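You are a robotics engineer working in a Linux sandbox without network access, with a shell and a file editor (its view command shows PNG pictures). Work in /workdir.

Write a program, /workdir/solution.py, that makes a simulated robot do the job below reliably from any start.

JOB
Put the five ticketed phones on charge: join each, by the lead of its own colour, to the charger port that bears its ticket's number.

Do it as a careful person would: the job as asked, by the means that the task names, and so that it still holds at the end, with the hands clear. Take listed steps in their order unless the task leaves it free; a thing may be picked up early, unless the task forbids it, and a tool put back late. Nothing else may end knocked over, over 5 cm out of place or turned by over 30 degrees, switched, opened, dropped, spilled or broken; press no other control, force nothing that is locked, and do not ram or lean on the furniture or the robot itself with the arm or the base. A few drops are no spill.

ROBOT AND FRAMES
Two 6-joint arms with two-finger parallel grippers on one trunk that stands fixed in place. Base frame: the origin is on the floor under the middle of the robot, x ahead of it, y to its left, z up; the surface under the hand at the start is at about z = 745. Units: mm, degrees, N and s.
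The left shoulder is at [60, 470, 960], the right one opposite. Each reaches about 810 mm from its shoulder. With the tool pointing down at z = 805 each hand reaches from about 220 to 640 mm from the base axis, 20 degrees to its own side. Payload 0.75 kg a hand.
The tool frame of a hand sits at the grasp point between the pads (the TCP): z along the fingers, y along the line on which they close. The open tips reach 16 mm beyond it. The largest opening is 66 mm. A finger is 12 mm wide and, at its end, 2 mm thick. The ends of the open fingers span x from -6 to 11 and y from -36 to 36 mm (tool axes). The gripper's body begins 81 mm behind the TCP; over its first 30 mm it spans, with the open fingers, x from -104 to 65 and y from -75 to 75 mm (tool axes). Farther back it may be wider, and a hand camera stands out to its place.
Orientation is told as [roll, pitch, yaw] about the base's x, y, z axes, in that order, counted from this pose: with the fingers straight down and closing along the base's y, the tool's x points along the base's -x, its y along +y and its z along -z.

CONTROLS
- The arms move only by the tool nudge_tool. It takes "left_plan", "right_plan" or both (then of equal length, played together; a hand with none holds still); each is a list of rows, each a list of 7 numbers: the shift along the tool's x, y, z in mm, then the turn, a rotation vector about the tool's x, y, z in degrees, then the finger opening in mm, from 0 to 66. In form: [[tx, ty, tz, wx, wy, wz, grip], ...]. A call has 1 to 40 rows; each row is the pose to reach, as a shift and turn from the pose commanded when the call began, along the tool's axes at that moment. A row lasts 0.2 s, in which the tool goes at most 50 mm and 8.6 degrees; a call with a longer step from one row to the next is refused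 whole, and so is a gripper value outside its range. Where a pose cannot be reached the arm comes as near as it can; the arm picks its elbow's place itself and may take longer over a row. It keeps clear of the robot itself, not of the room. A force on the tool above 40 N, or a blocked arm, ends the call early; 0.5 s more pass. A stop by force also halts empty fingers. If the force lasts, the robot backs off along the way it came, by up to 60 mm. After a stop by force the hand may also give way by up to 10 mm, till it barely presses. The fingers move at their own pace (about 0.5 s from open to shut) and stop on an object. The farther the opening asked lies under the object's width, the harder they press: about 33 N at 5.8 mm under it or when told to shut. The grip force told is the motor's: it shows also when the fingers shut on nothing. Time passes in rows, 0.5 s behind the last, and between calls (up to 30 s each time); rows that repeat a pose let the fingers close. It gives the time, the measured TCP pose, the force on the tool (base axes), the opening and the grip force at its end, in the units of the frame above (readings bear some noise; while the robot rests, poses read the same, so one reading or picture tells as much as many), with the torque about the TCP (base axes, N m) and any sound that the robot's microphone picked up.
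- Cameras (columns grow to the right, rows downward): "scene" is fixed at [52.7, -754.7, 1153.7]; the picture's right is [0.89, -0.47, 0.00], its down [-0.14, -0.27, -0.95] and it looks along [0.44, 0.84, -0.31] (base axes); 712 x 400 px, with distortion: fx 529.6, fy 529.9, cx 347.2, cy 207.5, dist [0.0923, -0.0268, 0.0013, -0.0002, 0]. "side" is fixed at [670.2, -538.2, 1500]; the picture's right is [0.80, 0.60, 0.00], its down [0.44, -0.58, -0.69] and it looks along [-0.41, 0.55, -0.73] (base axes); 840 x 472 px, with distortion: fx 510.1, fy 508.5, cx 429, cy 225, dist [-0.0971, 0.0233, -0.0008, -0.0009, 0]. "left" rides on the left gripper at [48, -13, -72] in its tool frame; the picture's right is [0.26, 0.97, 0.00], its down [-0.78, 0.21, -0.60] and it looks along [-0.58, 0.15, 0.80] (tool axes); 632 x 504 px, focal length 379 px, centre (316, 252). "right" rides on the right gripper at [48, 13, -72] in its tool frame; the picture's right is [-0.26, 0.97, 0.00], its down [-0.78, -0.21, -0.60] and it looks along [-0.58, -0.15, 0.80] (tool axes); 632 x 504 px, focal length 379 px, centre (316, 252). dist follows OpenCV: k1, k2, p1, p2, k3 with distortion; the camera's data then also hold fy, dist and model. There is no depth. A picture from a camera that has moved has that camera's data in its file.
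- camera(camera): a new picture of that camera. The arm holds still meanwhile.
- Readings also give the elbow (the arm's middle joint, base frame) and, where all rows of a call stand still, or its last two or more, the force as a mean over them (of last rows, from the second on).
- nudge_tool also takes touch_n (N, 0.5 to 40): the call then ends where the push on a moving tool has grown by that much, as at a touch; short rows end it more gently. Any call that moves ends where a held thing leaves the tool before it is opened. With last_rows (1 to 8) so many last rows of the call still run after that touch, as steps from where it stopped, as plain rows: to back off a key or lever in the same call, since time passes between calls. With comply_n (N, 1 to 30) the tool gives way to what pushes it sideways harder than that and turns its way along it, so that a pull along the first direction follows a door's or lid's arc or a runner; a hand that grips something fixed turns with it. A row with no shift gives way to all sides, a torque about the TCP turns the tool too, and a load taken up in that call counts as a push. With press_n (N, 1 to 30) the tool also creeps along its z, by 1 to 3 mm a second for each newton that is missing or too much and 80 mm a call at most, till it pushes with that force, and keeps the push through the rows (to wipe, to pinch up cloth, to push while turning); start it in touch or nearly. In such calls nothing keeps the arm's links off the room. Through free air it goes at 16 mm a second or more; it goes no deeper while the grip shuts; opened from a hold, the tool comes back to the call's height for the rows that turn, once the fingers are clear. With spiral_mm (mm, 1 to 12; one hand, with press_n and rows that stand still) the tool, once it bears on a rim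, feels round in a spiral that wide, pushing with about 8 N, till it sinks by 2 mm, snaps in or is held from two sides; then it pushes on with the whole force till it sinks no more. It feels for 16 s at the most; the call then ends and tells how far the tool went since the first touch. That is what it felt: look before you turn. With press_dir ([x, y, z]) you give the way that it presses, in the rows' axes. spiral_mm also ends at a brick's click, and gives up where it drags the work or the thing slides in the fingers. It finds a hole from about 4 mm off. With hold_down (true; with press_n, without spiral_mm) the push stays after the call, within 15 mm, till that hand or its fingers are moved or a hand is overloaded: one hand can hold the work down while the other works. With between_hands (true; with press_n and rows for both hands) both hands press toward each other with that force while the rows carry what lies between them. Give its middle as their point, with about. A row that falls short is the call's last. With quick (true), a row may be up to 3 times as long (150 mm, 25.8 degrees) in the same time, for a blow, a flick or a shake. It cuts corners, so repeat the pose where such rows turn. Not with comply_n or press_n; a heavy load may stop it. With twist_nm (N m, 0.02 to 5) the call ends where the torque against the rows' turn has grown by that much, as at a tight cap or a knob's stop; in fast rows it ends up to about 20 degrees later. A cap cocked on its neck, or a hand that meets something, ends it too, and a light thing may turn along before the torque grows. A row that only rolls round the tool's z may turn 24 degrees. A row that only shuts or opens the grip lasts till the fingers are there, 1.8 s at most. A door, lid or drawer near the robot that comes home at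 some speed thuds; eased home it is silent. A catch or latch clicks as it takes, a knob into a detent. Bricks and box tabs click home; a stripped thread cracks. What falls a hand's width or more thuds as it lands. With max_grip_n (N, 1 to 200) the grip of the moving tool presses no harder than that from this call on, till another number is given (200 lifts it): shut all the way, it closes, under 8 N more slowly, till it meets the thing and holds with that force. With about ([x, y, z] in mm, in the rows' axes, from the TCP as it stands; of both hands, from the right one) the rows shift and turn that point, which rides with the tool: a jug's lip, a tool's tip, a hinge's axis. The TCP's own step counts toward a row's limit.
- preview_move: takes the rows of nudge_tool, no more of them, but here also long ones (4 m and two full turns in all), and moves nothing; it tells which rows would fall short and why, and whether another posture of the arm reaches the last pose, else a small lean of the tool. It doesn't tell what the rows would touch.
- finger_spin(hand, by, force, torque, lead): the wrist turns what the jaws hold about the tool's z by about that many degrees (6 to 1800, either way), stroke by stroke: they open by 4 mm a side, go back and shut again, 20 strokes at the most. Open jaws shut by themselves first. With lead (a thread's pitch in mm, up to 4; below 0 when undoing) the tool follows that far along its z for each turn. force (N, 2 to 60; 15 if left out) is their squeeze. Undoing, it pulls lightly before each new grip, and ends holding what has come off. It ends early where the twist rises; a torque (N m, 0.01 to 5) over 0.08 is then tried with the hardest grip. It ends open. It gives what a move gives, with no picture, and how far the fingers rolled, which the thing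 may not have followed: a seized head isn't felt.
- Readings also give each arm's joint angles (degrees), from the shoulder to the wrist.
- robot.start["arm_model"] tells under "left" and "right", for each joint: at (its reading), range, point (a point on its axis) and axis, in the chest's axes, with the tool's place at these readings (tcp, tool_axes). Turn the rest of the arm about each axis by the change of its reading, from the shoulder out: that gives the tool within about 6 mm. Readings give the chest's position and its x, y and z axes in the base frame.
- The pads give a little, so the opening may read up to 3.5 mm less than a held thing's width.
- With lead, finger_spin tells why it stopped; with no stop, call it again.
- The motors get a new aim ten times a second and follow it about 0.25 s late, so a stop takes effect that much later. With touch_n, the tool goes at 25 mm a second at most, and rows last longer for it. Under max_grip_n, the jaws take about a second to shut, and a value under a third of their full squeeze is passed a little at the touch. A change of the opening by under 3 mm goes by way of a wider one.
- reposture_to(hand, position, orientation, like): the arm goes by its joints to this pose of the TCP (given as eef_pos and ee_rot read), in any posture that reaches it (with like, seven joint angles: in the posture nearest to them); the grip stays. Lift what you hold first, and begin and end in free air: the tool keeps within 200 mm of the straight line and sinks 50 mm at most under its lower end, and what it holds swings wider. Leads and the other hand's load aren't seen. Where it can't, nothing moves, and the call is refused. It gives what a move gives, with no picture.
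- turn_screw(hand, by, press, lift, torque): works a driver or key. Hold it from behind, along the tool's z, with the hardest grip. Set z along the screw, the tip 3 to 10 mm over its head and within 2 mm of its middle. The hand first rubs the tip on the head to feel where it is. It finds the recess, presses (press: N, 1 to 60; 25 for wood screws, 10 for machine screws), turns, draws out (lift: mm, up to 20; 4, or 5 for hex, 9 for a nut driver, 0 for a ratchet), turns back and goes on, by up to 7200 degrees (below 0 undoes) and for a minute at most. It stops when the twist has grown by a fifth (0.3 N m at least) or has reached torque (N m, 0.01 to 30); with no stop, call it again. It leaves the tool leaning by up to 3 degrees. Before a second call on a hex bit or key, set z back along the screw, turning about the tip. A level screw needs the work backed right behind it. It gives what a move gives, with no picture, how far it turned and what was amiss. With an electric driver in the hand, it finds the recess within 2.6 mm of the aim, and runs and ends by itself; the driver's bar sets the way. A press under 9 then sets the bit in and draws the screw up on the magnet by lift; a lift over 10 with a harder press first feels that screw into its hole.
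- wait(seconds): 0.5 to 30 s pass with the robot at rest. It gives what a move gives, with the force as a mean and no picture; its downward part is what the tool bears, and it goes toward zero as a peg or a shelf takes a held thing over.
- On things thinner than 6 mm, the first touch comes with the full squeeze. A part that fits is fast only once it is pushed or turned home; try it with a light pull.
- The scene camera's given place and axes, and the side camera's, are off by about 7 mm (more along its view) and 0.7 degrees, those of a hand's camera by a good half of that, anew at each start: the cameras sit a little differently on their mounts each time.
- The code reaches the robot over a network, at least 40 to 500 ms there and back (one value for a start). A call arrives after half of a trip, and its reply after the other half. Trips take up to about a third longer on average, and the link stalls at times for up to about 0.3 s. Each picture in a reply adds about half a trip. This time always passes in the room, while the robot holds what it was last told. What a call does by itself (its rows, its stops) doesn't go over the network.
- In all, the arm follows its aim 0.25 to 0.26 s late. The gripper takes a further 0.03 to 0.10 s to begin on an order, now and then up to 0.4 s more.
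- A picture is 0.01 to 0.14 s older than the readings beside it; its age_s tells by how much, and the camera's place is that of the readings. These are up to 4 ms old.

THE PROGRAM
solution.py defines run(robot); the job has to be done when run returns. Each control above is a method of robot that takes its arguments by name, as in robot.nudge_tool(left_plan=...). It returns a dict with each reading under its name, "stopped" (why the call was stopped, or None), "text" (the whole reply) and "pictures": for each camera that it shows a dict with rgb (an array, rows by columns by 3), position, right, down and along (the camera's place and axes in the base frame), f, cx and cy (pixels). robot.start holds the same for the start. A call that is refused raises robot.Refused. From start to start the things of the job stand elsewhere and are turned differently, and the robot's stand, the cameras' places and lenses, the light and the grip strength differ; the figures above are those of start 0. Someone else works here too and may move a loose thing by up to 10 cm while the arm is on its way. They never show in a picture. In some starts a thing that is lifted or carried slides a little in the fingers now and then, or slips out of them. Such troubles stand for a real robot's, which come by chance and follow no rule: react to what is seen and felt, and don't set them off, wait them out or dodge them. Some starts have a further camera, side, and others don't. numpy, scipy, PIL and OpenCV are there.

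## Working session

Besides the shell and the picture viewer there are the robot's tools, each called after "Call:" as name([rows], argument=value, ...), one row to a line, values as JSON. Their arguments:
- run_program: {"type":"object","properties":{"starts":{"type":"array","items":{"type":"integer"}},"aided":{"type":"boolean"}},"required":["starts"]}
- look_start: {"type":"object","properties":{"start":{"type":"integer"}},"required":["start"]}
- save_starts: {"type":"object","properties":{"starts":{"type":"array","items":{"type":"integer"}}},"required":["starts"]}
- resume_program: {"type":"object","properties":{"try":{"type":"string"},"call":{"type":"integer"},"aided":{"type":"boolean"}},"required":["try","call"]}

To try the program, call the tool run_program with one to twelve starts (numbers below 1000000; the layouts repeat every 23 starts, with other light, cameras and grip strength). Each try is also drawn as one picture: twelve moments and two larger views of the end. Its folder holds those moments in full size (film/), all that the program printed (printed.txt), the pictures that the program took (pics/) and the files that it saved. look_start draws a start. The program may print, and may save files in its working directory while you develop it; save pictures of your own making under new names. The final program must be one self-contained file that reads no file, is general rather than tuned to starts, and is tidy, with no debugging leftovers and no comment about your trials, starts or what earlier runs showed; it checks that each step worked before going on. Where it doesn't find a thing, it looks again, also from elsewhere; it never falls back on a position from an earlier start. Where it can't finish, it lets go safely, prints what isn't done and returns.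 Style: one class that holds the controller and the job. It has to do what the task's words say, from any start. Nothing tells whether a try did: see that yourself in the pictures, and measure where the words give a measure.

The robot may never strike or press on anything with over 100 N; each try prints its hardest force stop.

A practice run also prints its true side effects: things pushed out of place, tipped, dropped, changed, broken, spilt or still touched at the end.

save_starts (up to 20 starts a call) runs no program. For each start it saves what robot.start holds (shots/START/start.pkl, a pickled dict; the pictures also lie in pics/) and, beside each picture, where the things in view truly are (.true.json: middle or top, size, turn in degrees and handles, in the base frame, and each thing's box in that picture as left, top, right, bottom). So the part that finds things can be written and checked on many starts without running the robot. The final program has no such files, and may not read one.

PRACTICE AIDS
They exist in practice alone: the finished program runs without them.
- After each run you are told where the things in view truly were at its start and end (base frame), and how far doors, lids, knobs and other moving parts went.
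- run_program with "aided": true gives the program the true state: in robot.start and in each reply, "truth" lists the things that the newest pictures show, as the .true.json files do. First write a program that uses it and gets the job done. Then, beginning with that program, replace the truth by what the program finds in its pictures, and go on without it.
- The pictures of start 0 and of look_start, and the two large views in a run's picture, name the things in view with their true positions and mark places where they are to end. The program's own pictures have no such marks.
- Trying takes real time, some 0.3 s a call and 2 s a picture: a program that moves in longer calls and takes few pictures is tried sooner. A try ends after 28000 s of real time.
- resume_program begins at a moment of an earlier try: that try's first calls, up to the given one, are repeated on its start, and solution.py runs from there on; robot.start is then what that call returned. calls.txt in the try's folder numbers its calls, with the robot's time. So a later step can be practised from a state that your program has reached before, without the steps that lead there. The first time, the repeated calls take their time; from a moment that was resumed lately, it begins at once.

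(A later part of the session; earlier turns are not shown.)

```bash
cd /workdir; for s in 0 1 2; do echo "=== $s"; grep -E "ORDER|SETBACK|TRIED|FEED| leg | spot | found |INSPECTED|TIMEOUT|^CK" runs/016_start$s/notes.txt | cut -c1-190; done
```

```text
=== 0
ORDER ['large red', 'small red', 'small green', 'large green', 'large yellow', 'small yellow', 'large purple', 'small purple', 'small blue', 'large blue']
CK 26 t47 ADVANCE large red
 found large red [-96.9  16.5   4.6] [-0.7  0.8  9.5] flat TRUE [-96.7  16.5   4. ] yaw 10.0 tilt 90 z[0. 9.]
 leg right direct cost 0.1 grip 0.1 [-17.4   0.   16.4] [  0. -33.   0.] 30.7 body cpu 0.1
 FEED right large red [0. 0.] from [-4.3  0.9 -1.4] to [8.9 0.5 0.4] SNAP True calls 17
TRIED large red True
CK 70 t138 ADVANCE small red
 found small red [-87.9 -34.4   4.2] [-0.4  0.9 13.8] flat TRUE [-87.5 -34.9   4. ] yaw 14.0 tilt 90 z[0. 8.]
 leg left direct cost 0.1 grip 0.1 [-17.8   0.   17. ] [  0. -33.   0.] 26.2 body cpu 0.1
 FEED left small red [0. 0.] from [-2.6 -0.1  0.3] to [4.9 0.6 1.4] SNAP True calls 15
TRIED small red True
CK 108 t200 ADVANCE small green
 found small green [-50.1 100.4   4.1] [ 0.4  0.3 -3.3] flat TRUE [-50.3 100.4   4. ] yaw -4.0 tilt 90 z[0. 8.]
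 leg left relay cost 4.6 grip 0.1 [-17.8   0.   17. ] [  0. -33.   0.] 26.2 body cpu 0.1
 spot [-60.  -90.    3.8] [  0.    0.  -30.5] cpu 0.1
 spot [-110.   -50.     3.8] [  0.    0.  -25.5] cpu 0.1
CK 125 t241 ADVANCE small green
 found small green [-113.1  -51.7    3.2] [  1.2   0.2 -63.8] flat TRUE [-114.2  -51.9    4. ] yaw -64.0 tilt 90 z[0. 8.]
 leg right direct cost 0.6 grip 0.6 [-13.2   0.   16.6] [  0. -18.   0.] 26.2 body cpu 0.1
 FEED right small green [0. 0.] from [-1.6 -0.3  0.1] to [ 6.4  0.5 -0.4] SNAP True calls 13
TRIED small green True
CK 162 t302 ADVANCE large green
 found large green [-58.  166.1   3.8] [-0.5 -0.3 53.3] flat TRUE [-57.9 165.7   4. ] yaw 53.0 tilt 90 z[0. 9.]
 leg left direct cost 0.1 grip 0.1 [-17.4   0.   16.4] [  0. -33.   0.] 30.7 body cpu 0.1
 FEED left large green [0. 0.] from [-1.   0.5  0.3] to [7.9 0.2 0.1] SNAP True calls 16
TRIED large green True
CK 198 t359 ADVANCE large yellow
 found large yellow [ -56.3 -246.8    4.3] [  0.5   0.3 -25.7] flat TRUE [ -56.4 -246.7    4. ] yaw -26.0 tilt 90 z[0. 9.]
 leg right relay cost 4.6 grip 0.1 [-17.4   0.   16.4] [  0. -33.   0.] 30.7 body cpu 0.1
 spot [-80.   60.    4.4] [ 0.  0. 20.] cpu 0.0
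 spot [-80.   80.    4.4] [ 0.  0. 35.] cpu 0.1
CK 215 t403 ADVANCE large yellow
 found large yellow [-86.3  82.8   3.6] [-0.3  0.4 46.7] flat TRUE [-87.  82.   6.] yaw 45.0 tilt 80 z[-2. 13.]
 leg left direct cost 0.1 grip 0.1 [-17.4   0.   16.4] [  0. -33.   0.] 30.7 body cpu 0.1
 FEED left large yellow [0. 0.] from [-1.8 -0.1  0.5] to [ 7.6  0.4 -0.2] SNAP True calls 18
TRIED large yellow True
CK 256 t466 ADVANCE small yellow
 found small yellow [-102.4 -269.3    3.6] [  0.5  -0.4 -65.4] flat TRUE [-103.3 -269.9    4. ] yaw -65.0 tilt 90 z[0. 8.]
 leg right relay cost 4.6 grip 0.1 [-17.8   0.   17. ] [  0. -33.   0.] 26.2 body cpu 0.1
 spot [-100.   -50.     3.8] [  0.   0. -14.] cpu 0.1
 spot [-100.   -30.     3.8] [  0.    0.  -11.5] cpu 0.0
CK 274 t506 ADVANCE small yellow
 found small yellow [-89.1 -19.1   2.9] [-1.3 -0.3 32.5] flat TRUE [-89.5 -19.5   5. ] yaw 31.0 tilt 86 z[ 0. 10.]
 leg right relay cost 4.6 grip 0.1 [-17.8   0.   17. ] [  0. -33.   0.] 26.2 body cpu 0.1
 spot [-100.   -30.     3.8] [  0.    0.  -11.5] cpu 0.1
 spot [-100.   -30.     3.8] [  0.    0.  -11.5] cpu 0.0
CK 290 t538 ADVANCE small yellow
 found small yellow [-94.3 -21.1   3.1] [-1.8 -0.2 30.3] flat TRUE [-95.4 -20.6   5. ] yaw 30.0 tilt 85 z[-1. 10.]
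 leg right relay cost 4.6 grip 0.1 [-17.8   0.   17. ] [  0. -33.   0.] 26.2 body cpu 0.1
 spot [-100.   -30.     3.8] [  0.    0.  -11.5] cpu 0.0
 spot [-100.   -30.     3.8] [  0.    0.  -11.5] cpu 0.0
CK 305 t568 ADVANCE small yellow
 found small yellow [-92.9 -18.2   3.5] [-1.1 -0.1 29.8] flat TRUE [-93.3 -18.8   5. ] yaw 29.0 tilt 86 z[ 0. 10.]
 leg right relay cost 4.6 grip 0.1 [-17.8   0.   17. ] [  0. -33.   0.] 26.2 body cpu 0.1
 spot [-100.   -30.     3.8] [  0.    0.  -11.5] cpu 0.0
 spot [-100.   -30.     3.8] [  0.    0.  -11.5] cpu 0.1
CK 320 t599 ADVANCE small yellow
 found small yellow [-93.8 -22.4   2.9] [-1.7 -0.1 29.1] flat TRUE [-94.3 -22.8   5. ] yaw 29.0 tilt 85 z[-1. 10.]
 leg right relay cost 4.6 grip 0.1 [-17.8   0.   17. ] [  0. -33.   0.] 26.2 body cpu 0.1
 spot [-100.   -30.     3.8] [  0.    0.  -11.5] cpu 0.0
 spot [-100.   -30.     3.8] [  0.    0.  -11.5] cpu 0.1
CK 337 t632 ADVANCE small yellow
 found small yellow [-94.5 -18.5   3.1] [-1.7 -0.5 33.7] flat TRUE [-95.7 -18.2   5. ] yaw 33.0 tilt 86 z[ 0. 10.]
 leg right relay cost 4.6 grip 0.1 [-17.8   0.   17. ] [  0. -33.   0.] 26.2 body cpu 0.1
 spot [-100.   -30.     3.8] [  0.    0.  -11.5] cpu 0.1
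 spot [-100.   -30.     3.8] [  0.    0.  -11.5] cpu 0.1
CK 352 t663 ADVANCE small yellow
 found small yellow [-92.7 -23.5   3.2] [-0.7  0.2 27.7] flat TRUE [-93.3 -23.9   5. ] yaw 28.0 tilt 86 z[ 0. 10.]
 leg right relay cost 4.6 grip 0.1 [-17.8   0.   17. ] [  0. -33.   0.] 26.2 body cpu 0.1
 spot [-100.   -30.     3.8] [  0.    0.  -11.5] cpu 0.1
 spot [-100.   -30.     3.8] [  0.    0.  -11.5] cpu 0.0
TRIED small yellow False
CK 368 t695 ADVANCE large purple
 found large purple [ -94.1 -102.3    3.8] [  0.8   0.  -29.8] flat TRUE [ -94.7 -102.2    4. ] yaw -30.0 tilt 90 z[0. 9.]
 leg left direct cost 5.4 grip 5.4 [-14.4   0.   16.4] [  0. -33.   0.] 24.7 body cpu 0.1
 leg left direct cost 5.9 grip 5.9 [-14.4   0.   16.4] [  0. -33.   0.] 24.7 body cpu 0.1
 FEED left large purple [0. 0.] from [-2.5 -0.1 -0.3] to [ 7.5 -0.3 -0.4] SNAP True calls 14
TRIED large purple True
CK 410 t762 ADVANCE small purple
 found small purple [-148.7 -112.3    3.4] [  0.5  -0.5 -91.2] flat TRUE [-149.2 -112.7    4. ] yaw 269.0 tilt 90 z[0. 8.]
 leg right direct cost 4.4 grip 4.4 [-15.3   0.   16.9] [  0. -25.   0.] 26.2 body cpu 0.5
 leg right direct cost 4.3 grip 4.3 [-15.3   0.   16.9] [  0. -25.   0.] 26.2 body cpu 0.2
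 FEED right small purple [0. 0.] from [-2.  -0.4  0.1] to [ 4.7 -0.4 -0.4] SNAP True calls 14
TRIED small purple True
CK 458 t839 ADVANCE small blue
SETBACK small blue RuntimeError('it was not found')
CK 488 t899 ADVANCE small blue
SETBACK small blue RuntimeError('it was not found')
CK 520 t960 ADVANCE small blue
SETBACK small blue RuntimeError('it was not found')
CK 556 t1036 ADVANCE small blue
 found small blue [-29.9  -0.5   3.8] [ 0.  0. 75.] flat TRUE [-44.9 -13.5  42. ] yaw 76.0 tilt 96 z[36. 49.]
 leg right direct cost 2.7 grip 2.7 [-13.2   0.   16.6] [  0. -18.   0.] 20.2 body cpu 0.1
 leg right relay cost 6.1 grip 3.1 [-53.1  -3.2  13. ] [ 0.   0.  -6.4] 15 CABLE cpu 0.1
 spot [-130.   -70.     3.8] [  0.   0. -35.] cpu 0.0
SETBACK small blue RuntimeError('the fingers did not close on it alone')
CK 589 t1106 ADVANCE small blue
 found small blue [-16.6 -31.6   3.8] [ 0.  0. 45.] flat TRUE [-34.2 -30.4  35. ] yaw 78.0 tilt 138 z[19. 50.]
 leg right direct cost 0.9 grip 0.8 [-21.3   0.   17. ] [  0. -33.   0.] 20.2 body cpu 0.1
 FEED right small blue [0. 0.] from [-2.2 -0.1 -0.3] to [6.3 1.5 0.2] SNAP True calls 14
TRIED small blue True
CK 631 t1169 ADVANCE large blue
 found large blue [-150.7  260.3    3.3] [-0.4 -0.5 85.1] flat TRUE [-151.3  260.4    4. ] yaw 85.0 tilt 90 z[0. 9.]
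 leg left relay cost 4.6 grip 0.1 [-17.4   0.   16.4] [  0. -33.   0.] 30.7 body cpu 0.1
 spot [-200.   110.     4.4] [ 0.  0. 30.] cpu 0.0
 spot [-190.   100.     4.4] [ 0.   0.  28.8] cpu 0.0
CK 648 t1205 ADVANCE large blue
 found large blue [-188.8  105.1    4.4] [-0.8  0.4 30.7] flat TRUE [-189.7  105.2    4. ] yaw 30.0 tilt 90 z[0. 9.]
 leg right direct cost 0.1 grip 0.1 [-17.4   0.   16.4] [  0. -33.   0.] 30.7 body cpu 0.1
 FEED right large blue [0. 0.] from [-1.2 -0.2 -0.1] to [ 7.7 -0.4  0.9] SNAP True calls 18
TRIED large blue True
CK 691 t1272 INSPECT
INSPECTED ['large green', 'small yellow']
TRIED large red True
TRIED small red True
TRIED small green True
CK 706 t1297 ADVANCE large green
SETBACK large green RuntimeError('it was not found')
CK 729 t1343 ADVANCE large green
SETBACK large green RuntimeError('it was not found')
CK 759 t1403 ADVANCE large green
TIMEOUT
=== 1
ORDER ['large red', 'small red', 'small green', 'large green', 'large yellow', 'small yellow', 'large purple', 'small purple', 'small blue', 'large blue']
CK 26 t44 ADVANCE large red
 found large red [-79.5 -15.5   4.5] [-0.8  0.9 26.1] flat TRUE [-79.4 -15.3   4. ] yaw 26.0 tilt 90 z[0. 9.]
 leg left direct cost 0.1 grip 0.1 [-17.4   0.   16.4] [  0. -33.   0.] 30.7 body cpu 0.1
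 FEED left large red [0. 0.] from [-2.   0.1 -0.2] to [8.3 0.3 0.1] SNAP True calls 16
TRIED large red True
CK 64 t127 ADVANCE small red
 found small red [-55.2 -60.9   4.4] [-0.6  0.6 29.9] flat TRUE [-55.4 -60.6   4. ] yaw 30.0 tilt 90 z[0. 8.]
 leg left direct cost 0.5 grip 0.3 [-15.3   0.   16.9] [  0. -25.   0.] 26.2 body cpu 0.5
 FEED left small red [0. 0.] from [-1.9  0.2  0.2] to [5.7 0.1 0.4] SNAP True calls 11
TRIED small red True
CK 101 t179 ADVANCE small green
 found small green [-61.   41.6   4.4] [ 0.6  0.2 -7.2] flat TRUE [-60.3  41.9   4. ] yaw -7.0 tilt 90 z[0. 8.]
 leg left relay cost 6.1 grip 1.6 [-11.3   0.   17. ] [  0. -33.   0.] 20.2 body cpu 0.1
 spot [-130.  -190.     3.8] [  0.   0. -35.] cpu 0.1
 spot [-110.  -210.     3.8] [  0.   0. -35.] cpu 0.0
CK 119 t219 ADVANCE small green
 found small green [-109.5 -210.3    3.5] [  1.2  -0.4 -57.4] flat TRUE [-110.2 -210.3    4. ] yaw -57.0 tilt 89 z[0. 8.]
 leg right direct cost 0.1 grip 0.1 [-17.8   0.   17. ] [  0. -33.   0.] 26.2 body cpu 0.2
 FEED right small green [0. 0.] from [-1.9  0.2  0.3] to [ 7.8 -0.1  0.4] SNAP True calls 16
TRIED small green True
CK 158 t276 ADVANCE large green
 found large green [-47.6 109.8   4.3] [-0.2  0.2 58.8] flat TRUE [-47.6 110.2   4. ] yaw 59.0 tilt 90 z[0. 9.]
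 leg left direct cost 0.1 grip 0.1 [-17.4   0.   16.4] [  0. -33.   0.] 30.7 body cpu 0.1
 FEED left large green [0. 0.] from [-1.  -0.2 -0. ] to [13.1  1.2 -1. ] SNAP True calls 17
TRIED large green True
CK 195 t328 ADVANCE large yellow
 found large yellow [ -95.1 -293.8    4.7] [-1.   1.1 16.9] flat TRUE [ -94.9 -293.5    4. ] yaw 17.0 tilt 90 z[0. 9.]
 leg right relay cost 5.0 grip 0.1 [-17.4   0.   16.4] [  0. -33.   0.] 30.7 body cpu 0.2
 spot [-140.   -70.     4.4] [ 0.   0.  34.2] cpu 0.0
 spot [-130.   -70.     4.4] [ 0.   0.  34.2] cpu 0.1
CK 212 t369 ADVANCE large yellow
 found large yellow [-129.8  -70.1    3.4] [-0.9  0.  36.2] flat TRUE [-131.1  -70.2    5. ] yaw 35.0 tilt 85 z[-1. 11.]
 leg left direct cost 0.1 grip 0.1 [-17.4   0.   16.4] [  0. -33.   0.] 30.7 body cpu 0.1
 FEED left large yellow [0. 0.] from [-1.7 -0.7  1. ] to [9.1 0.3 0.2] SNAP True calls 12
TRIED large yellow True
CK 252 t425 ADVANCE small yellow
 found small yellow [-112.  -274.7    3.1] [  1.4  -0.3 -54.2] flat TRUE [-113.  -275.2    4. ] yaw -55.0 tilt 90 z[0. 8.]
 leg right relay cost 4.6 grip 0.1 [-17.8   0.   17. ] [  0. -33.   0.] 26.2 body cpu 0.3
 spot [-140.  -210.     3.8] [  0.   0. -34.] cpu 0.0
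 spot [-140.  -210.     3.8] [  0.   0. -34.] cpu 0.0
CK 273 t461 ADVANCE small yellow
 found small yellow [-145.  -214.     3.3] [  2.   -0.6 -56.2] flat TRUE [-145.1 -214.3    4. ] yaw -56.0 tilt 90 z[0. 8.]
 leg left direct cost 0.1 grip 0.1 [-17.8   0.   17. ] [  0. -33.   0.] 26.2 body cpu 0.1
 FEED left small yellow [0. 0.] from [-3.1  0.  -0.1] to [5.8 0.4 0.8] SNAP True calls 16
TRIED small yellow True
CK 311 t517 ADVANCE large purple
 found large purple [ -98.9 -111.3    3.8] [ -0.   -0.6 -86.8] flat TRUE [ -99.6 -111.4    4. ] yaw -87.0 tilt 90 z[0. 9.]
 leg left direct cost 0.1 grip 0.1 [-17.4   0.   16.4] [  0. -33.   0.] 30.7 body cpu 0.1
 FEED left large purple [0. 0.] from [-1.1 -0.8  0.9] to [8.2 0.4 0.6] SNAP True calls 14
TRIED large purple True
CK 354 t583 ADVANCE small purple
 found small purple [-196.2 -118.2    2.9] [   0.7   -1.3 -111.2] flat TRUE [-198.1 -119.2    4. ] yaw 249.0 tilt 90 z[0. 8.]
 leg right relay cost 5.7 grip 2.7 [-2.   0.  14.6] [0. 0. 0.] 20.2 body cpu 0.3
 leg right relay cost 5.6 grip 2.6 [-2.   0.  14.6] [0. 0. 0.] 20.2 body cpu 0.3
 spot [-110.  -130.     3.8] [  0.    0.  -16.2] cpu 0.0
 spot [-110.  -130.     3.8] [  0.    0.  -16.2] cpu 0.0
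CK 381 t633 ADVANCE small purple
 found small purple [-106.8 -133.8    2.9] [  1.7  -0.6 -50.4] flat TRUE [-107.4 -133.7    4. ] yaw -50.0 tilt 90 z[0. 8.]
 leg right direct cost 0.6 grip 0.6 [-13.2   0.   16.6] [  0. -18.   0.] 26.2 body cpu 0.2
 FEED right small purple [0. 0.] from [-2.1  0.6  0.2] to [5.7 0.8 1.2] SNAP True calls 14
TRIED small purple True
CK 417 t682 ADVANCE small blue
 found small blue [-88.4 208.9   3.5] [ 0.3  0.4 22.5] flat TRUE [-87.9 208.4   4. ] yaw 23.0 tilt 90 z[0. 8.]
 leg left relay cost 4.6 grip 0.1 [-17.8   0.   17. ] [  0. -33.   0.] 26.2 body cpu 0.1
 spot [-210.   -60.     3.8] [  0.   0. -20.] cpu 0.1
 spot [-200.   -60.     3.8] [  0.   0. -20.] cpu 0.0
CK 433 t719 ADVANCE small blue
 found small blue [-198.4  -66.2    3.1] [  3.   -0.6 -53.8] flat TRUE [-198.9  -67.1    4. ] yaw -54.0 tilt 90 z[0. 8.]
 leg right relay cost 3.7 grip 0.7 [-8.5  0.  14.6] [0. 0. 0.] 26.2 body cpu 0.3
 spot [-200.   -60.     3.8] [  0.   0. -20.] cpu 0.0
 spot [-210.   -70.     3.8] [  0.   0. -20.] cpu 0.1
CK 450 t760 ADVANCE small blue
 found small blue [-213.   -76.3    3.8] [  0.   0. -60.] flat TRUE [-213.9  -76.7    4. ] yaw -62.0 tilt 90 z[0. 8.]
 leg right relay cost 3.7 grip 0.7 [-8.5  0.  14.6] [0. 0. 0.] 26.2 body cpu 0.3
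 spot [-210.   -80.     3.8] [  0.   0. -20.] cpu 0.0
SETBACK small blue RuntimeError('the fingers came down on something')
CK 465 t790 ADVANCE small blue
 found small blue [-213.5  -76.     3.7] [  0.5  -0.  -60.9] flat TRUE [-213.9  -76.7    4. ] yaw -62.0 tilt 90 z[0. 8.]
 leg right relay cost 4.1 grip 1.1 [-8.5  0.  14.6] [0. 0. 0.] 26.2 body cpu 0.2
 spot [-210.   -80.     3.8] [  0.   0. -20.] cpu 0.0
 spot [-210.   -80.     3.8] [  0.   0. -20.] cpu 0.0
CK 481 t827 ADVANCE small blue
 found small blue [-211.7  -86.3    3.7] [  0.3   0.  -58.5] flat TRUE [-212.5  -87.5    4. ] yaw -59.0 tilt 90 z[0. 8.]
 leg right relay cost 3.7 grip 0.7 [-13.2   0.   16.6] [  0. -18.   0.] 26.2 body cpu 0.3
 spot [-210.   -90.     3.8] [  0.   0. -20.] cpu 0.0
SETBACK small blue RuntimeError('the right hand cannot reach that far')
 spot [-210.   -80.     3.8] [  0.   0. -20.] cpu 0.0
CK 498 t858 ADVANCE small blue
 found small blue [-211.9  -84.9    3.5] [  1.1  -0.2 -58.3] flat TRUE [-212.6  -85.6    4. ] yaw -60.0 tilt 90 z[0. 8.]
 leg right relay cost 3.9 grip 0.9 [-13.2   0.   16.6] [  0. -18.   0.] 26.2 body cpu 0.4
 spot [-210.   -90.     3.8] [  0.   0. -20.] cpu 0.0
SETBACK small blue RuntimeError('the right hand cannot reach that far')
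 spot [-210.   -70.     3.8] [  0.   0. -20.] cpu 0.1
CK 515 t888 ADVANCE small blue
 found small blue [-212.6  -75.6    3.8] [  0.1  -0.3 -55.2] flat TRUE [-213.   -76.2    4. ] yaw -55.0 tilt 90 z[0. 8.]
 leg right relay cost 3.8 grip 0.8 [-8.5  0.  14.6] [0. 0. 0.] 26.2 body cpu 0.3
 spot [-200.   -60.     3.8] [  0.   0. -20.] cpu 0.0
 spot [-200.   -60.     3.8] [  0.   0. -20.] cpu 0.0
TRIED small blue False
CK 531 t924 ADVANCE large blue
 found large blue [-110.   257.     3.4] [-2.  -0.6 41.2] flat TRUE [-110.7  256.7    4. ] yaw 42.0 tilt 90 z[0. 9.]
 leg left direct cost 0.1 grip 0.1 [-17.4   0.   16.4] [  0. -33.   0.] 30.7 body cpu 0.1
 FEED left large blue [0. 0.] from [-2.2 -0.1  0.5] to [9.  0.2 0.2] SNAP True calls 15
TRIED large blue True
CK 569 t980 INSPECT
INSPECTED ['small blue']
TRIED large red True
TRIED small red True
TRIED small green True
TRIED large green True
TRIED large yellow True
TRIED small yellow True
TRIED large purple True
TRIED small purple True
CK 581 t1002 ADVANCE small blue
 found small blue [-208.4  -89.     3.8] [  0.    0.  -67.5] flat TRUE [-209.7  -89.1    4. ] yaw -68.0 tilt 90 z[0. 8.]
 leg right relay cost 4.0 grip 1.0 [-12.    0.   14.6] [0. 0. 0.] 26.2 body cpu 0.3
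 spot [-210.  -110.     3.8] [ 0.  0. -6.] cpu 0.0
 spot [-210.  -110.     3.8] [ 0.  0. -6.] cpu 0.0
CK 596 t1034 ADVANCE small blue
 found small blue [-208.9 -124.6    3.3] [  2.1  -0.3 -54. ] flat TRUE [-209.9 -126.1    4. ] yaw -54.0 tilt 90 z[0. 8.]
 leg right direct cost 0.6 grip 0.6 [-15.3   0.   16.9] [  0. -25.   0.] 20.2 body cpu 0.1
 FEED right small blue [0. 0.] from [-3.  -0.1  0.4] to [ 8.  -0.4 -0.4] SNAP True calls 16
TRIED small blue True
TRIED large blue True
CK 632 t1081 INSPECT
INSPECTED []
=== 2
ORDER ['large red', 'small red', 'small green', 'large green', 'large yellow', 'small yellow', 'small purple', 'large purple', 'small blue', 'large blue']
CK 26 t47 ADVANCE large red
 found large red [-116.7  -27.2    4.7] [-0.3  0.9 13.6] flat TRUE [-116.8  -28.1    4. ] yaw 13.0 tilt 90 z[0. 9.]
 leg left direct cost 0.1 grip 0.1 [-17.4   0.   16.4] [  0. -33.   0.] 30.7 body cpu 0.1
 FEED left large red [0. 0.] from [-1.6  0.3  0.4] to [ 5.   0.2 -0.5] no False calls 21
 FEED left large red [0. 0.] from [-0.7 -2.5  3.6] to [ 5.   0.2 -0.5] no False calls 17
 FEED left large red [ 0.  -0.8] from [-1.7  0.4 -0.6] to [ 8.8 -0.3  0.4] SNAP True calls 16
TRIED large red True
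CK 122 t203 ADVANCE small red
 found small red [-73.4 -73.2   4. ] [-0.5  0.5 14. ] flat TRUE [-73.5 -72.9   4. ] yaw 14.0 tilt 90 z[0. 8.]
 leg left direct cost 0.1 grip 0.1 [-17.8   0.   17. ] [  0. -33.   0.] 26.2 body cpu 0.1
 FEED left small red [0. 0.] from [-3.4  0.6 -0.5] to [ 6.  -0.3 -0.1] SNAP True calls 12
TRIED small red True
CK 155 t263 ADVANCE small green
 found small green [-86.4  94.6   3.8] [ 0.1  0.  13.5] flat TRUE [-86.5  95.    4. ] yaw 13.0 tilt 90 z[0. 8.]
 leg left relay cost 4.6 grip 0.1 [-17.8   0.   17. ] [  0. -33.   0.] 26.2 body cpu 0.1
 spot [ -30.  -110.     3.8] [  0.   0. -17.] cpu 0.0
 spot [-110.   -70.     3.8] [  0.   0. -12.] cpu 0.0
CK 172 t305 ADVANCE small green
 found small green [-111.3  -65.9    3.4] [  1.    0.1 -65.9] flat TRUE [-112.2  -65.9    5. ] yaw -64.0 tilt 85 z[-1. 10.]
 leg right relay cost 3.7 grip 0.7 [-8.5  0.  14.6] [0. 0. 0.] 26.2 body cpu 0.1
 spot [-110.   -70.     3.8] [  0.   0. -12.] cpu 0.0
 spot [-110.   -70.     3.8] [  0.   0. -12.] cpu 0.1
CK 189 t343 ADVANCE small green
 found small green [-106.9  -72.     3.1] [  0.9  -0.4 -60.6] flat TRUE [-107.6  -72.6    5. ] yaw -60.0 tilt 86 z[ 0. 10.]
 leg right relay cost 3.7 grip 0.7 [-8.5  0.  14.6] [0. 0. 0.] 26.2 body cpu 0.1
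 spot [-110.   -70.     3.8] [  0.   0. -12.] cpu 0.0
 spot [-110.   -70.     3.8] [  0.   0. -12.] cpu 0.1
CK 205 t375 ADVANCE small green
 found small green [-112.7  -69.8    3.3] [  1.2  -0.1 -59.8] flat TRUE [-113.5  -70.5    5. ] yaw -59.0 tilt 87 z[0. 9.]
 leg right relay cost 3.7 grip 0.7 [-8.5  0.  14.6] [0. 0. 0.] 26.2 body cpu 0.2
 spot [-110.   -70.     3.8] [  0.   0. -12.] cpu 0.1
 spot [-110.   -70.     3.8] [  0.   0. -12.] cpu 0.1
CK 224 t411 ADVANCE small green
 found small green [-114.   -68.5    3.3] [  1.4  -0.2 -59.3] flat TRUE [-114.5  -68.5    4. ] yaw -59.0 tilt 88 z[0. 9.]
 leg right relay cost 3.7 grip 0.7 [-8.5  0.  14.6] [0. 0. 0.] 26.2 body cpu 0.1
 spot [-110.   -70.     3.8] [  0.   0. -12.] cpu 0.0
SETBACK small green RuntimeError('the fingers came down on something')
CK 239 t436 ADVANCE small green
 found small green [-113.8  -68.7    2.9] [  1.1  -0.4 -59.3] flat TRUE [-114.5  -68.5    4. ] yaw -59.0 tilt 88 z[0. 9.]
 leg right relay cost 3.7 grip 0.7 [-8.5  0.  14.6] [0. 0. 0.] 26.2 body cpu 0.1
 spot [-110.   -70.     3.8] [  0.   0. -12.] cpu 0.0
 spot [-110.   -70.     3.8] [  0.   0. -12.] cpu 0.1
CK 254 t468 ADVANCE small green
 found small green [-119.8  -70.     3.4] [  1.2  -0.2 -60.2] flat TRUE [-120.6  -70.6    4. ] yaw -60.0 tilt 89 z[0. 8.]
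 leg right relay cost 3.8 grip 0.8 [-8.5  0.  14.6] [0. 0. 0.] 26.2 body cpu 0.2
 spot [-110.   -70.     3.8] [  0.   0. -12.] cpu 0.0
 spot [-110.   -70.     3.8] [  0.   0. -12.] cpu 0.0
TRIED small green False
CK 270 t499 ADVANCE large green
 found large green [-96.1 145.2   4.5] [0.  0.4 5.3] flat TRUE [-96.6 144.7   4. ] yaw 5.0 tilt 90 z[0. 9.]
 leg left direct cost 0.8 grip 0.8 [-23.9   0.   16.4] [  0. -33.   0.] 30.7 body cpu 0.1
 FEED left large green [0. 0.] from [-1.8 -0.3  0.2] to [ 9.2 -0.7  0.7] SNAP True calls 14
TRIED large green True
CK 306 t556 ADVANCE large yellow
 found large yellow [ -33.1 -299.4    4.4] [-0.2  0.3  5.4] flat TRUE [ -33.6 -299.3    4. ] yaw 5.0 tilt 90 z[0. 9.]
 leg right relay cost 4.8 grip 0.3 [-15.    0.   16.4] [  0. -25.   0.] 30.7 body cpu 0.1
 spot [-90.  -20.    4.4] [ 0.  0. 20.] cpu 0.0
 spot [-170.   -30.     4.4] [ 0.  0. 35.] cpu 0.1
CK 323 t602 ADVANCE large yellow
 found large yellow [-168.6  -27.     3.4] [-0.1 -0.5 54.5] flat TRUE [-170.   -27.2    5. ] yaw 54.0 tilt 89 z[ 0. 10.]
 leg left direct cost 0.1 grip 0.1 [-17.4   0.   16.4] [  0. -33.   0.] 30.7 body cpu 0.1
SETBACK large yellow RuntimeError('the left hand cannot reach that far')
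 spot [-180.   -40.     4.4] [ 0.  0. 20.] cpu 0.0
CK 337 t634 ADVANCE large yellow
 found large yellow [-184.8  -32.3    3. ] [-1.2 -0.9 61.6] flat TRUE [-185.9  -32.6    5. ] yaw 61.0 tilt 88 z[ 0. 10.]
 leg left direct cost 0.7 grip 0.7 [-15.    0.   16.4] [  0. -25.   0.] 30.7 body cpu 0.2
SETBACK large yellow RuntimeError('the left hand cannot reach that far')
 spot [-190.   -40.     4.4] [ 0.  0. 20.] cpu 0.1
CK 353 t666 ADVANCE large yellow
 found large yellow [-193.4  -30.1    2.8] [-0.9 -1.2 62.4] flat TRUE [-195.   -30.5    5. ] yaw 62.0 tilt 88 z[ 0. 10.]
 leg left direct cost 0.3 grip 0.3 [-15.    0.   16.4] [  0. -25.   0.] 30.7 body cpu 0.3
 FEED left large yellow [0. 0.] from [-1.5  0.3  0.4] to [ 8.5 -0.2  0.7] SNAP True calls 13
TRIED large yellow True
CK 389 t722 ADVANCE small yellow
 found small yellow [ -65.3 -289.     3.4] [  0.2   0.5 -67.5] flat TRUE [ -65.7 -289.1    4. ] yaw -68.0 tilt 90 z[0. 8.]
 leg right relay cost 4.6 grip 0.1 [-17.8   0.   17. ] [  0. -33.   0.] 26.2 body cpu 0.1
 spot [-190.   -60.     3.8] [  0.    0.  -15.2] cpu 0.0
 spot [-190.   -60.     3.8] [  0.    0.  -15.2] cpu 0.1
CK 406 t761 ADVANCE small yellow
 found small yellow [-185.8  -75.1    4.2] [  0.9   0.2 -28.5] flat TRUE [-185.3  -75.2    4. ] yaw -29.0 tilt 90 z[0. 8.]
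 leg left direct cost 0.1 grip 0.1 [-17.8   0.   17. ] [  0. -33.   0.] 26.2 body cpu 0.1
 FEED left small yellow [0. 0.] from [-1.9  0.   0.4] to [5.5 0.5 1.5] SNAP True calls 15
TRIED small yellow True
CK 442 t822 ADVANCE small purple
 found small purple [ -87.6 -182.9    3.7] [  0.    0.2 -16.6] flat TRUE [ -87.6 -182.6    4. ] yaw -17.0 tilt 90 z[0. 8.]
 leg right direct cost 0.1 grip 0.1 [-17.8   0.   17. ] [  0. -33.   0.] 26.2 body cpu 0.1
 FEED right small purple [0. 0.] from [-0.8 -0.4  0. ] to [6.3 0.5 1.9] SNAP True calls 12
TRIED small purple True
CK 474 t874 ADVANCE large purple
 found large purple [ -70.7 -126.6    3.9] [-0.1 -0.1 23.8] flat TRUE [ -71.3 -126.6    4. ] yaw 24.0 tilt 90 z[0. 9.]
 leg right relay cost 4.6 grip 0.1 [-17.4   0.   16.4] [  0. -33.   0.] 30.7 body cpu 0.1
 spot [-180.   -10.     4.4] [ 0.  0. 35.] cpu 0.0
 spot [-180.   -20.     4.4] [ 0.  0. 20.] cpu 0.0
CK 491 t913 ADVANCE large purple
 found large purple [-178.5  -13.7    3.8] [-0.8 -1.1 64.8] flat TRUE [-179.3  -13.4    4. ] yaw 64.0 tilt 90 z[0. 9.]
 leg left direct cost 0.3 grip 0.3 [-15.    0.   16.4] [  0. -25.   0.] 30.7 body cpu 0.4
 FEED left large purple [0. 0.] from [-2.2 -0.6 -0.4] to [7.8 0.1 0.4] SNAP True calls 17
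TRIED large purple True
CK 529 t974 ADVANCE small blue
 found small blue [-109.8  185.1    4.1] [  0.8   0.3 -20.9] flat TRUE [-108.8  184.9    4. ] yaw -21.0 tilt 90 z[0. 8.]
 leg left relay cost 5.2 grip 0.7 [-8.5  0.  14.6] [0. 0. 0.] 26.2 body cpu 0.3
 spot [-220.   -10.     3.8] [  0.    0.  -15.5] cpu 0.0
 spot [-200.   -30.     3.8] [  0.   0. -18.] cpu 0.1
CK 543 t1007 ADVANCE small blue
 found small blue [-199.3  -39.5    3.3] [  1.4   0.  -50.2] flat TRUE [-200.5  -39.8    4. ] yaw -51.0 tilt 90 z[0. 8.]
 leg right direct cost 0.6 grip 0.6 [-13.2   0.   16.6] [  0. -18.   0.] 26.2 body cpu 0.2
 FEED right small blue [0. 0.] from [-2.2 -0.   0.4] to [7.6 0.1 0.9] SNAP True calls 17
TRIED small blue True
CK 584 t1071 ADVANCE large blue
 found large blue [-105.8  218.9    3.5] [-0.3 -1.2 69.3] flat TRUE [-106.   218.9    4. ] yaw 69.0 tilt 90 z[0. 9.]
 leg left relay cost 4.6 grip 0.1 [-17.4   0.   16.4] [  0. -33.   0.] 30.7 body cpu 0.1
 spot [-180.   -20.     4.4] [ 0.   0.  13.8] cpu 0.0
 spot [-220.    40.     4.4] [ 0.   0.  21.2] cpu 0.1
CK 600 t1106 ADVANCE large blue
 found large blue [-221.4   52.7    4.1] [-0.4 -0.2 66.8] flat TRUE [-221.7   52.8    4. ] yaw 67.0 tilt 90 z[0. 9.]
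 leg right direct cost 0.1 grip 0.1 [-17.4   0.   16.4] [  0. -33.   0.] 30.7 body cpu 0.2
 FEED right large blue [0. 0.] from [-3.5 -0.  -0.6] to [10.1  0.3 -0.3] SNAP True calls 15
TRIED large blue True
CK 635 t1163 INSPECT
INSPECTED ['small green']
TRIED large red True
TRIED small red True
CK 646 t1184 ADVANCE small green
 found small green [-115.7  -70.3    3.4] [  0.7  -0.3 -57.2] flat TRUE [-116.2  -70.3    4. ] yaw -57.0 tilt 90 z[0. 8.]
 leg right relay cost 5.1 grip 2.1 [-18.    0.   14.6] [0. 0. 0.] 26.2 body cpu 0.2
 leg right relay cost 4.3 grip 1.3 [-12.    0.   14.6] [0. 0. 0.] 20.2 body cpu 0.3
 spot [-170.   -40.     3.8] [ 0.   0.  -8.9] cpu 0.0
 spot [-170.   -40.     3.8] [ 0.   0.  -8.9] cpu 0.0
CK 664 t1222 ADVANCE small green
 found small green [-165.8  -56.3    3.3] [  1.8  -0.4 -44.5] flat TRUE [-166.7  -56.1    5. ] yaw -44.0 tilt 90 z[ 0. 10.]
 leg right direct cost 1.0 grip 1.0 [-16.7   0.   16.6] [  0. -18.   0.] 26.2 body cpu 0.3
 FEED right small green [0. 0.] from [-2.  -0.2  0.2] to [ 5.8 -0.6  0.8] SNAP True calls 18
TRIED small green True
TRIED large green True
TRIED large yellow True
TRIED small yellow True
TRIED small purple True
TRIED large purple True
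TRIED small blue True
TRIED large blue True
CK 701 t1277 INSPECT
INSPECTED []
```

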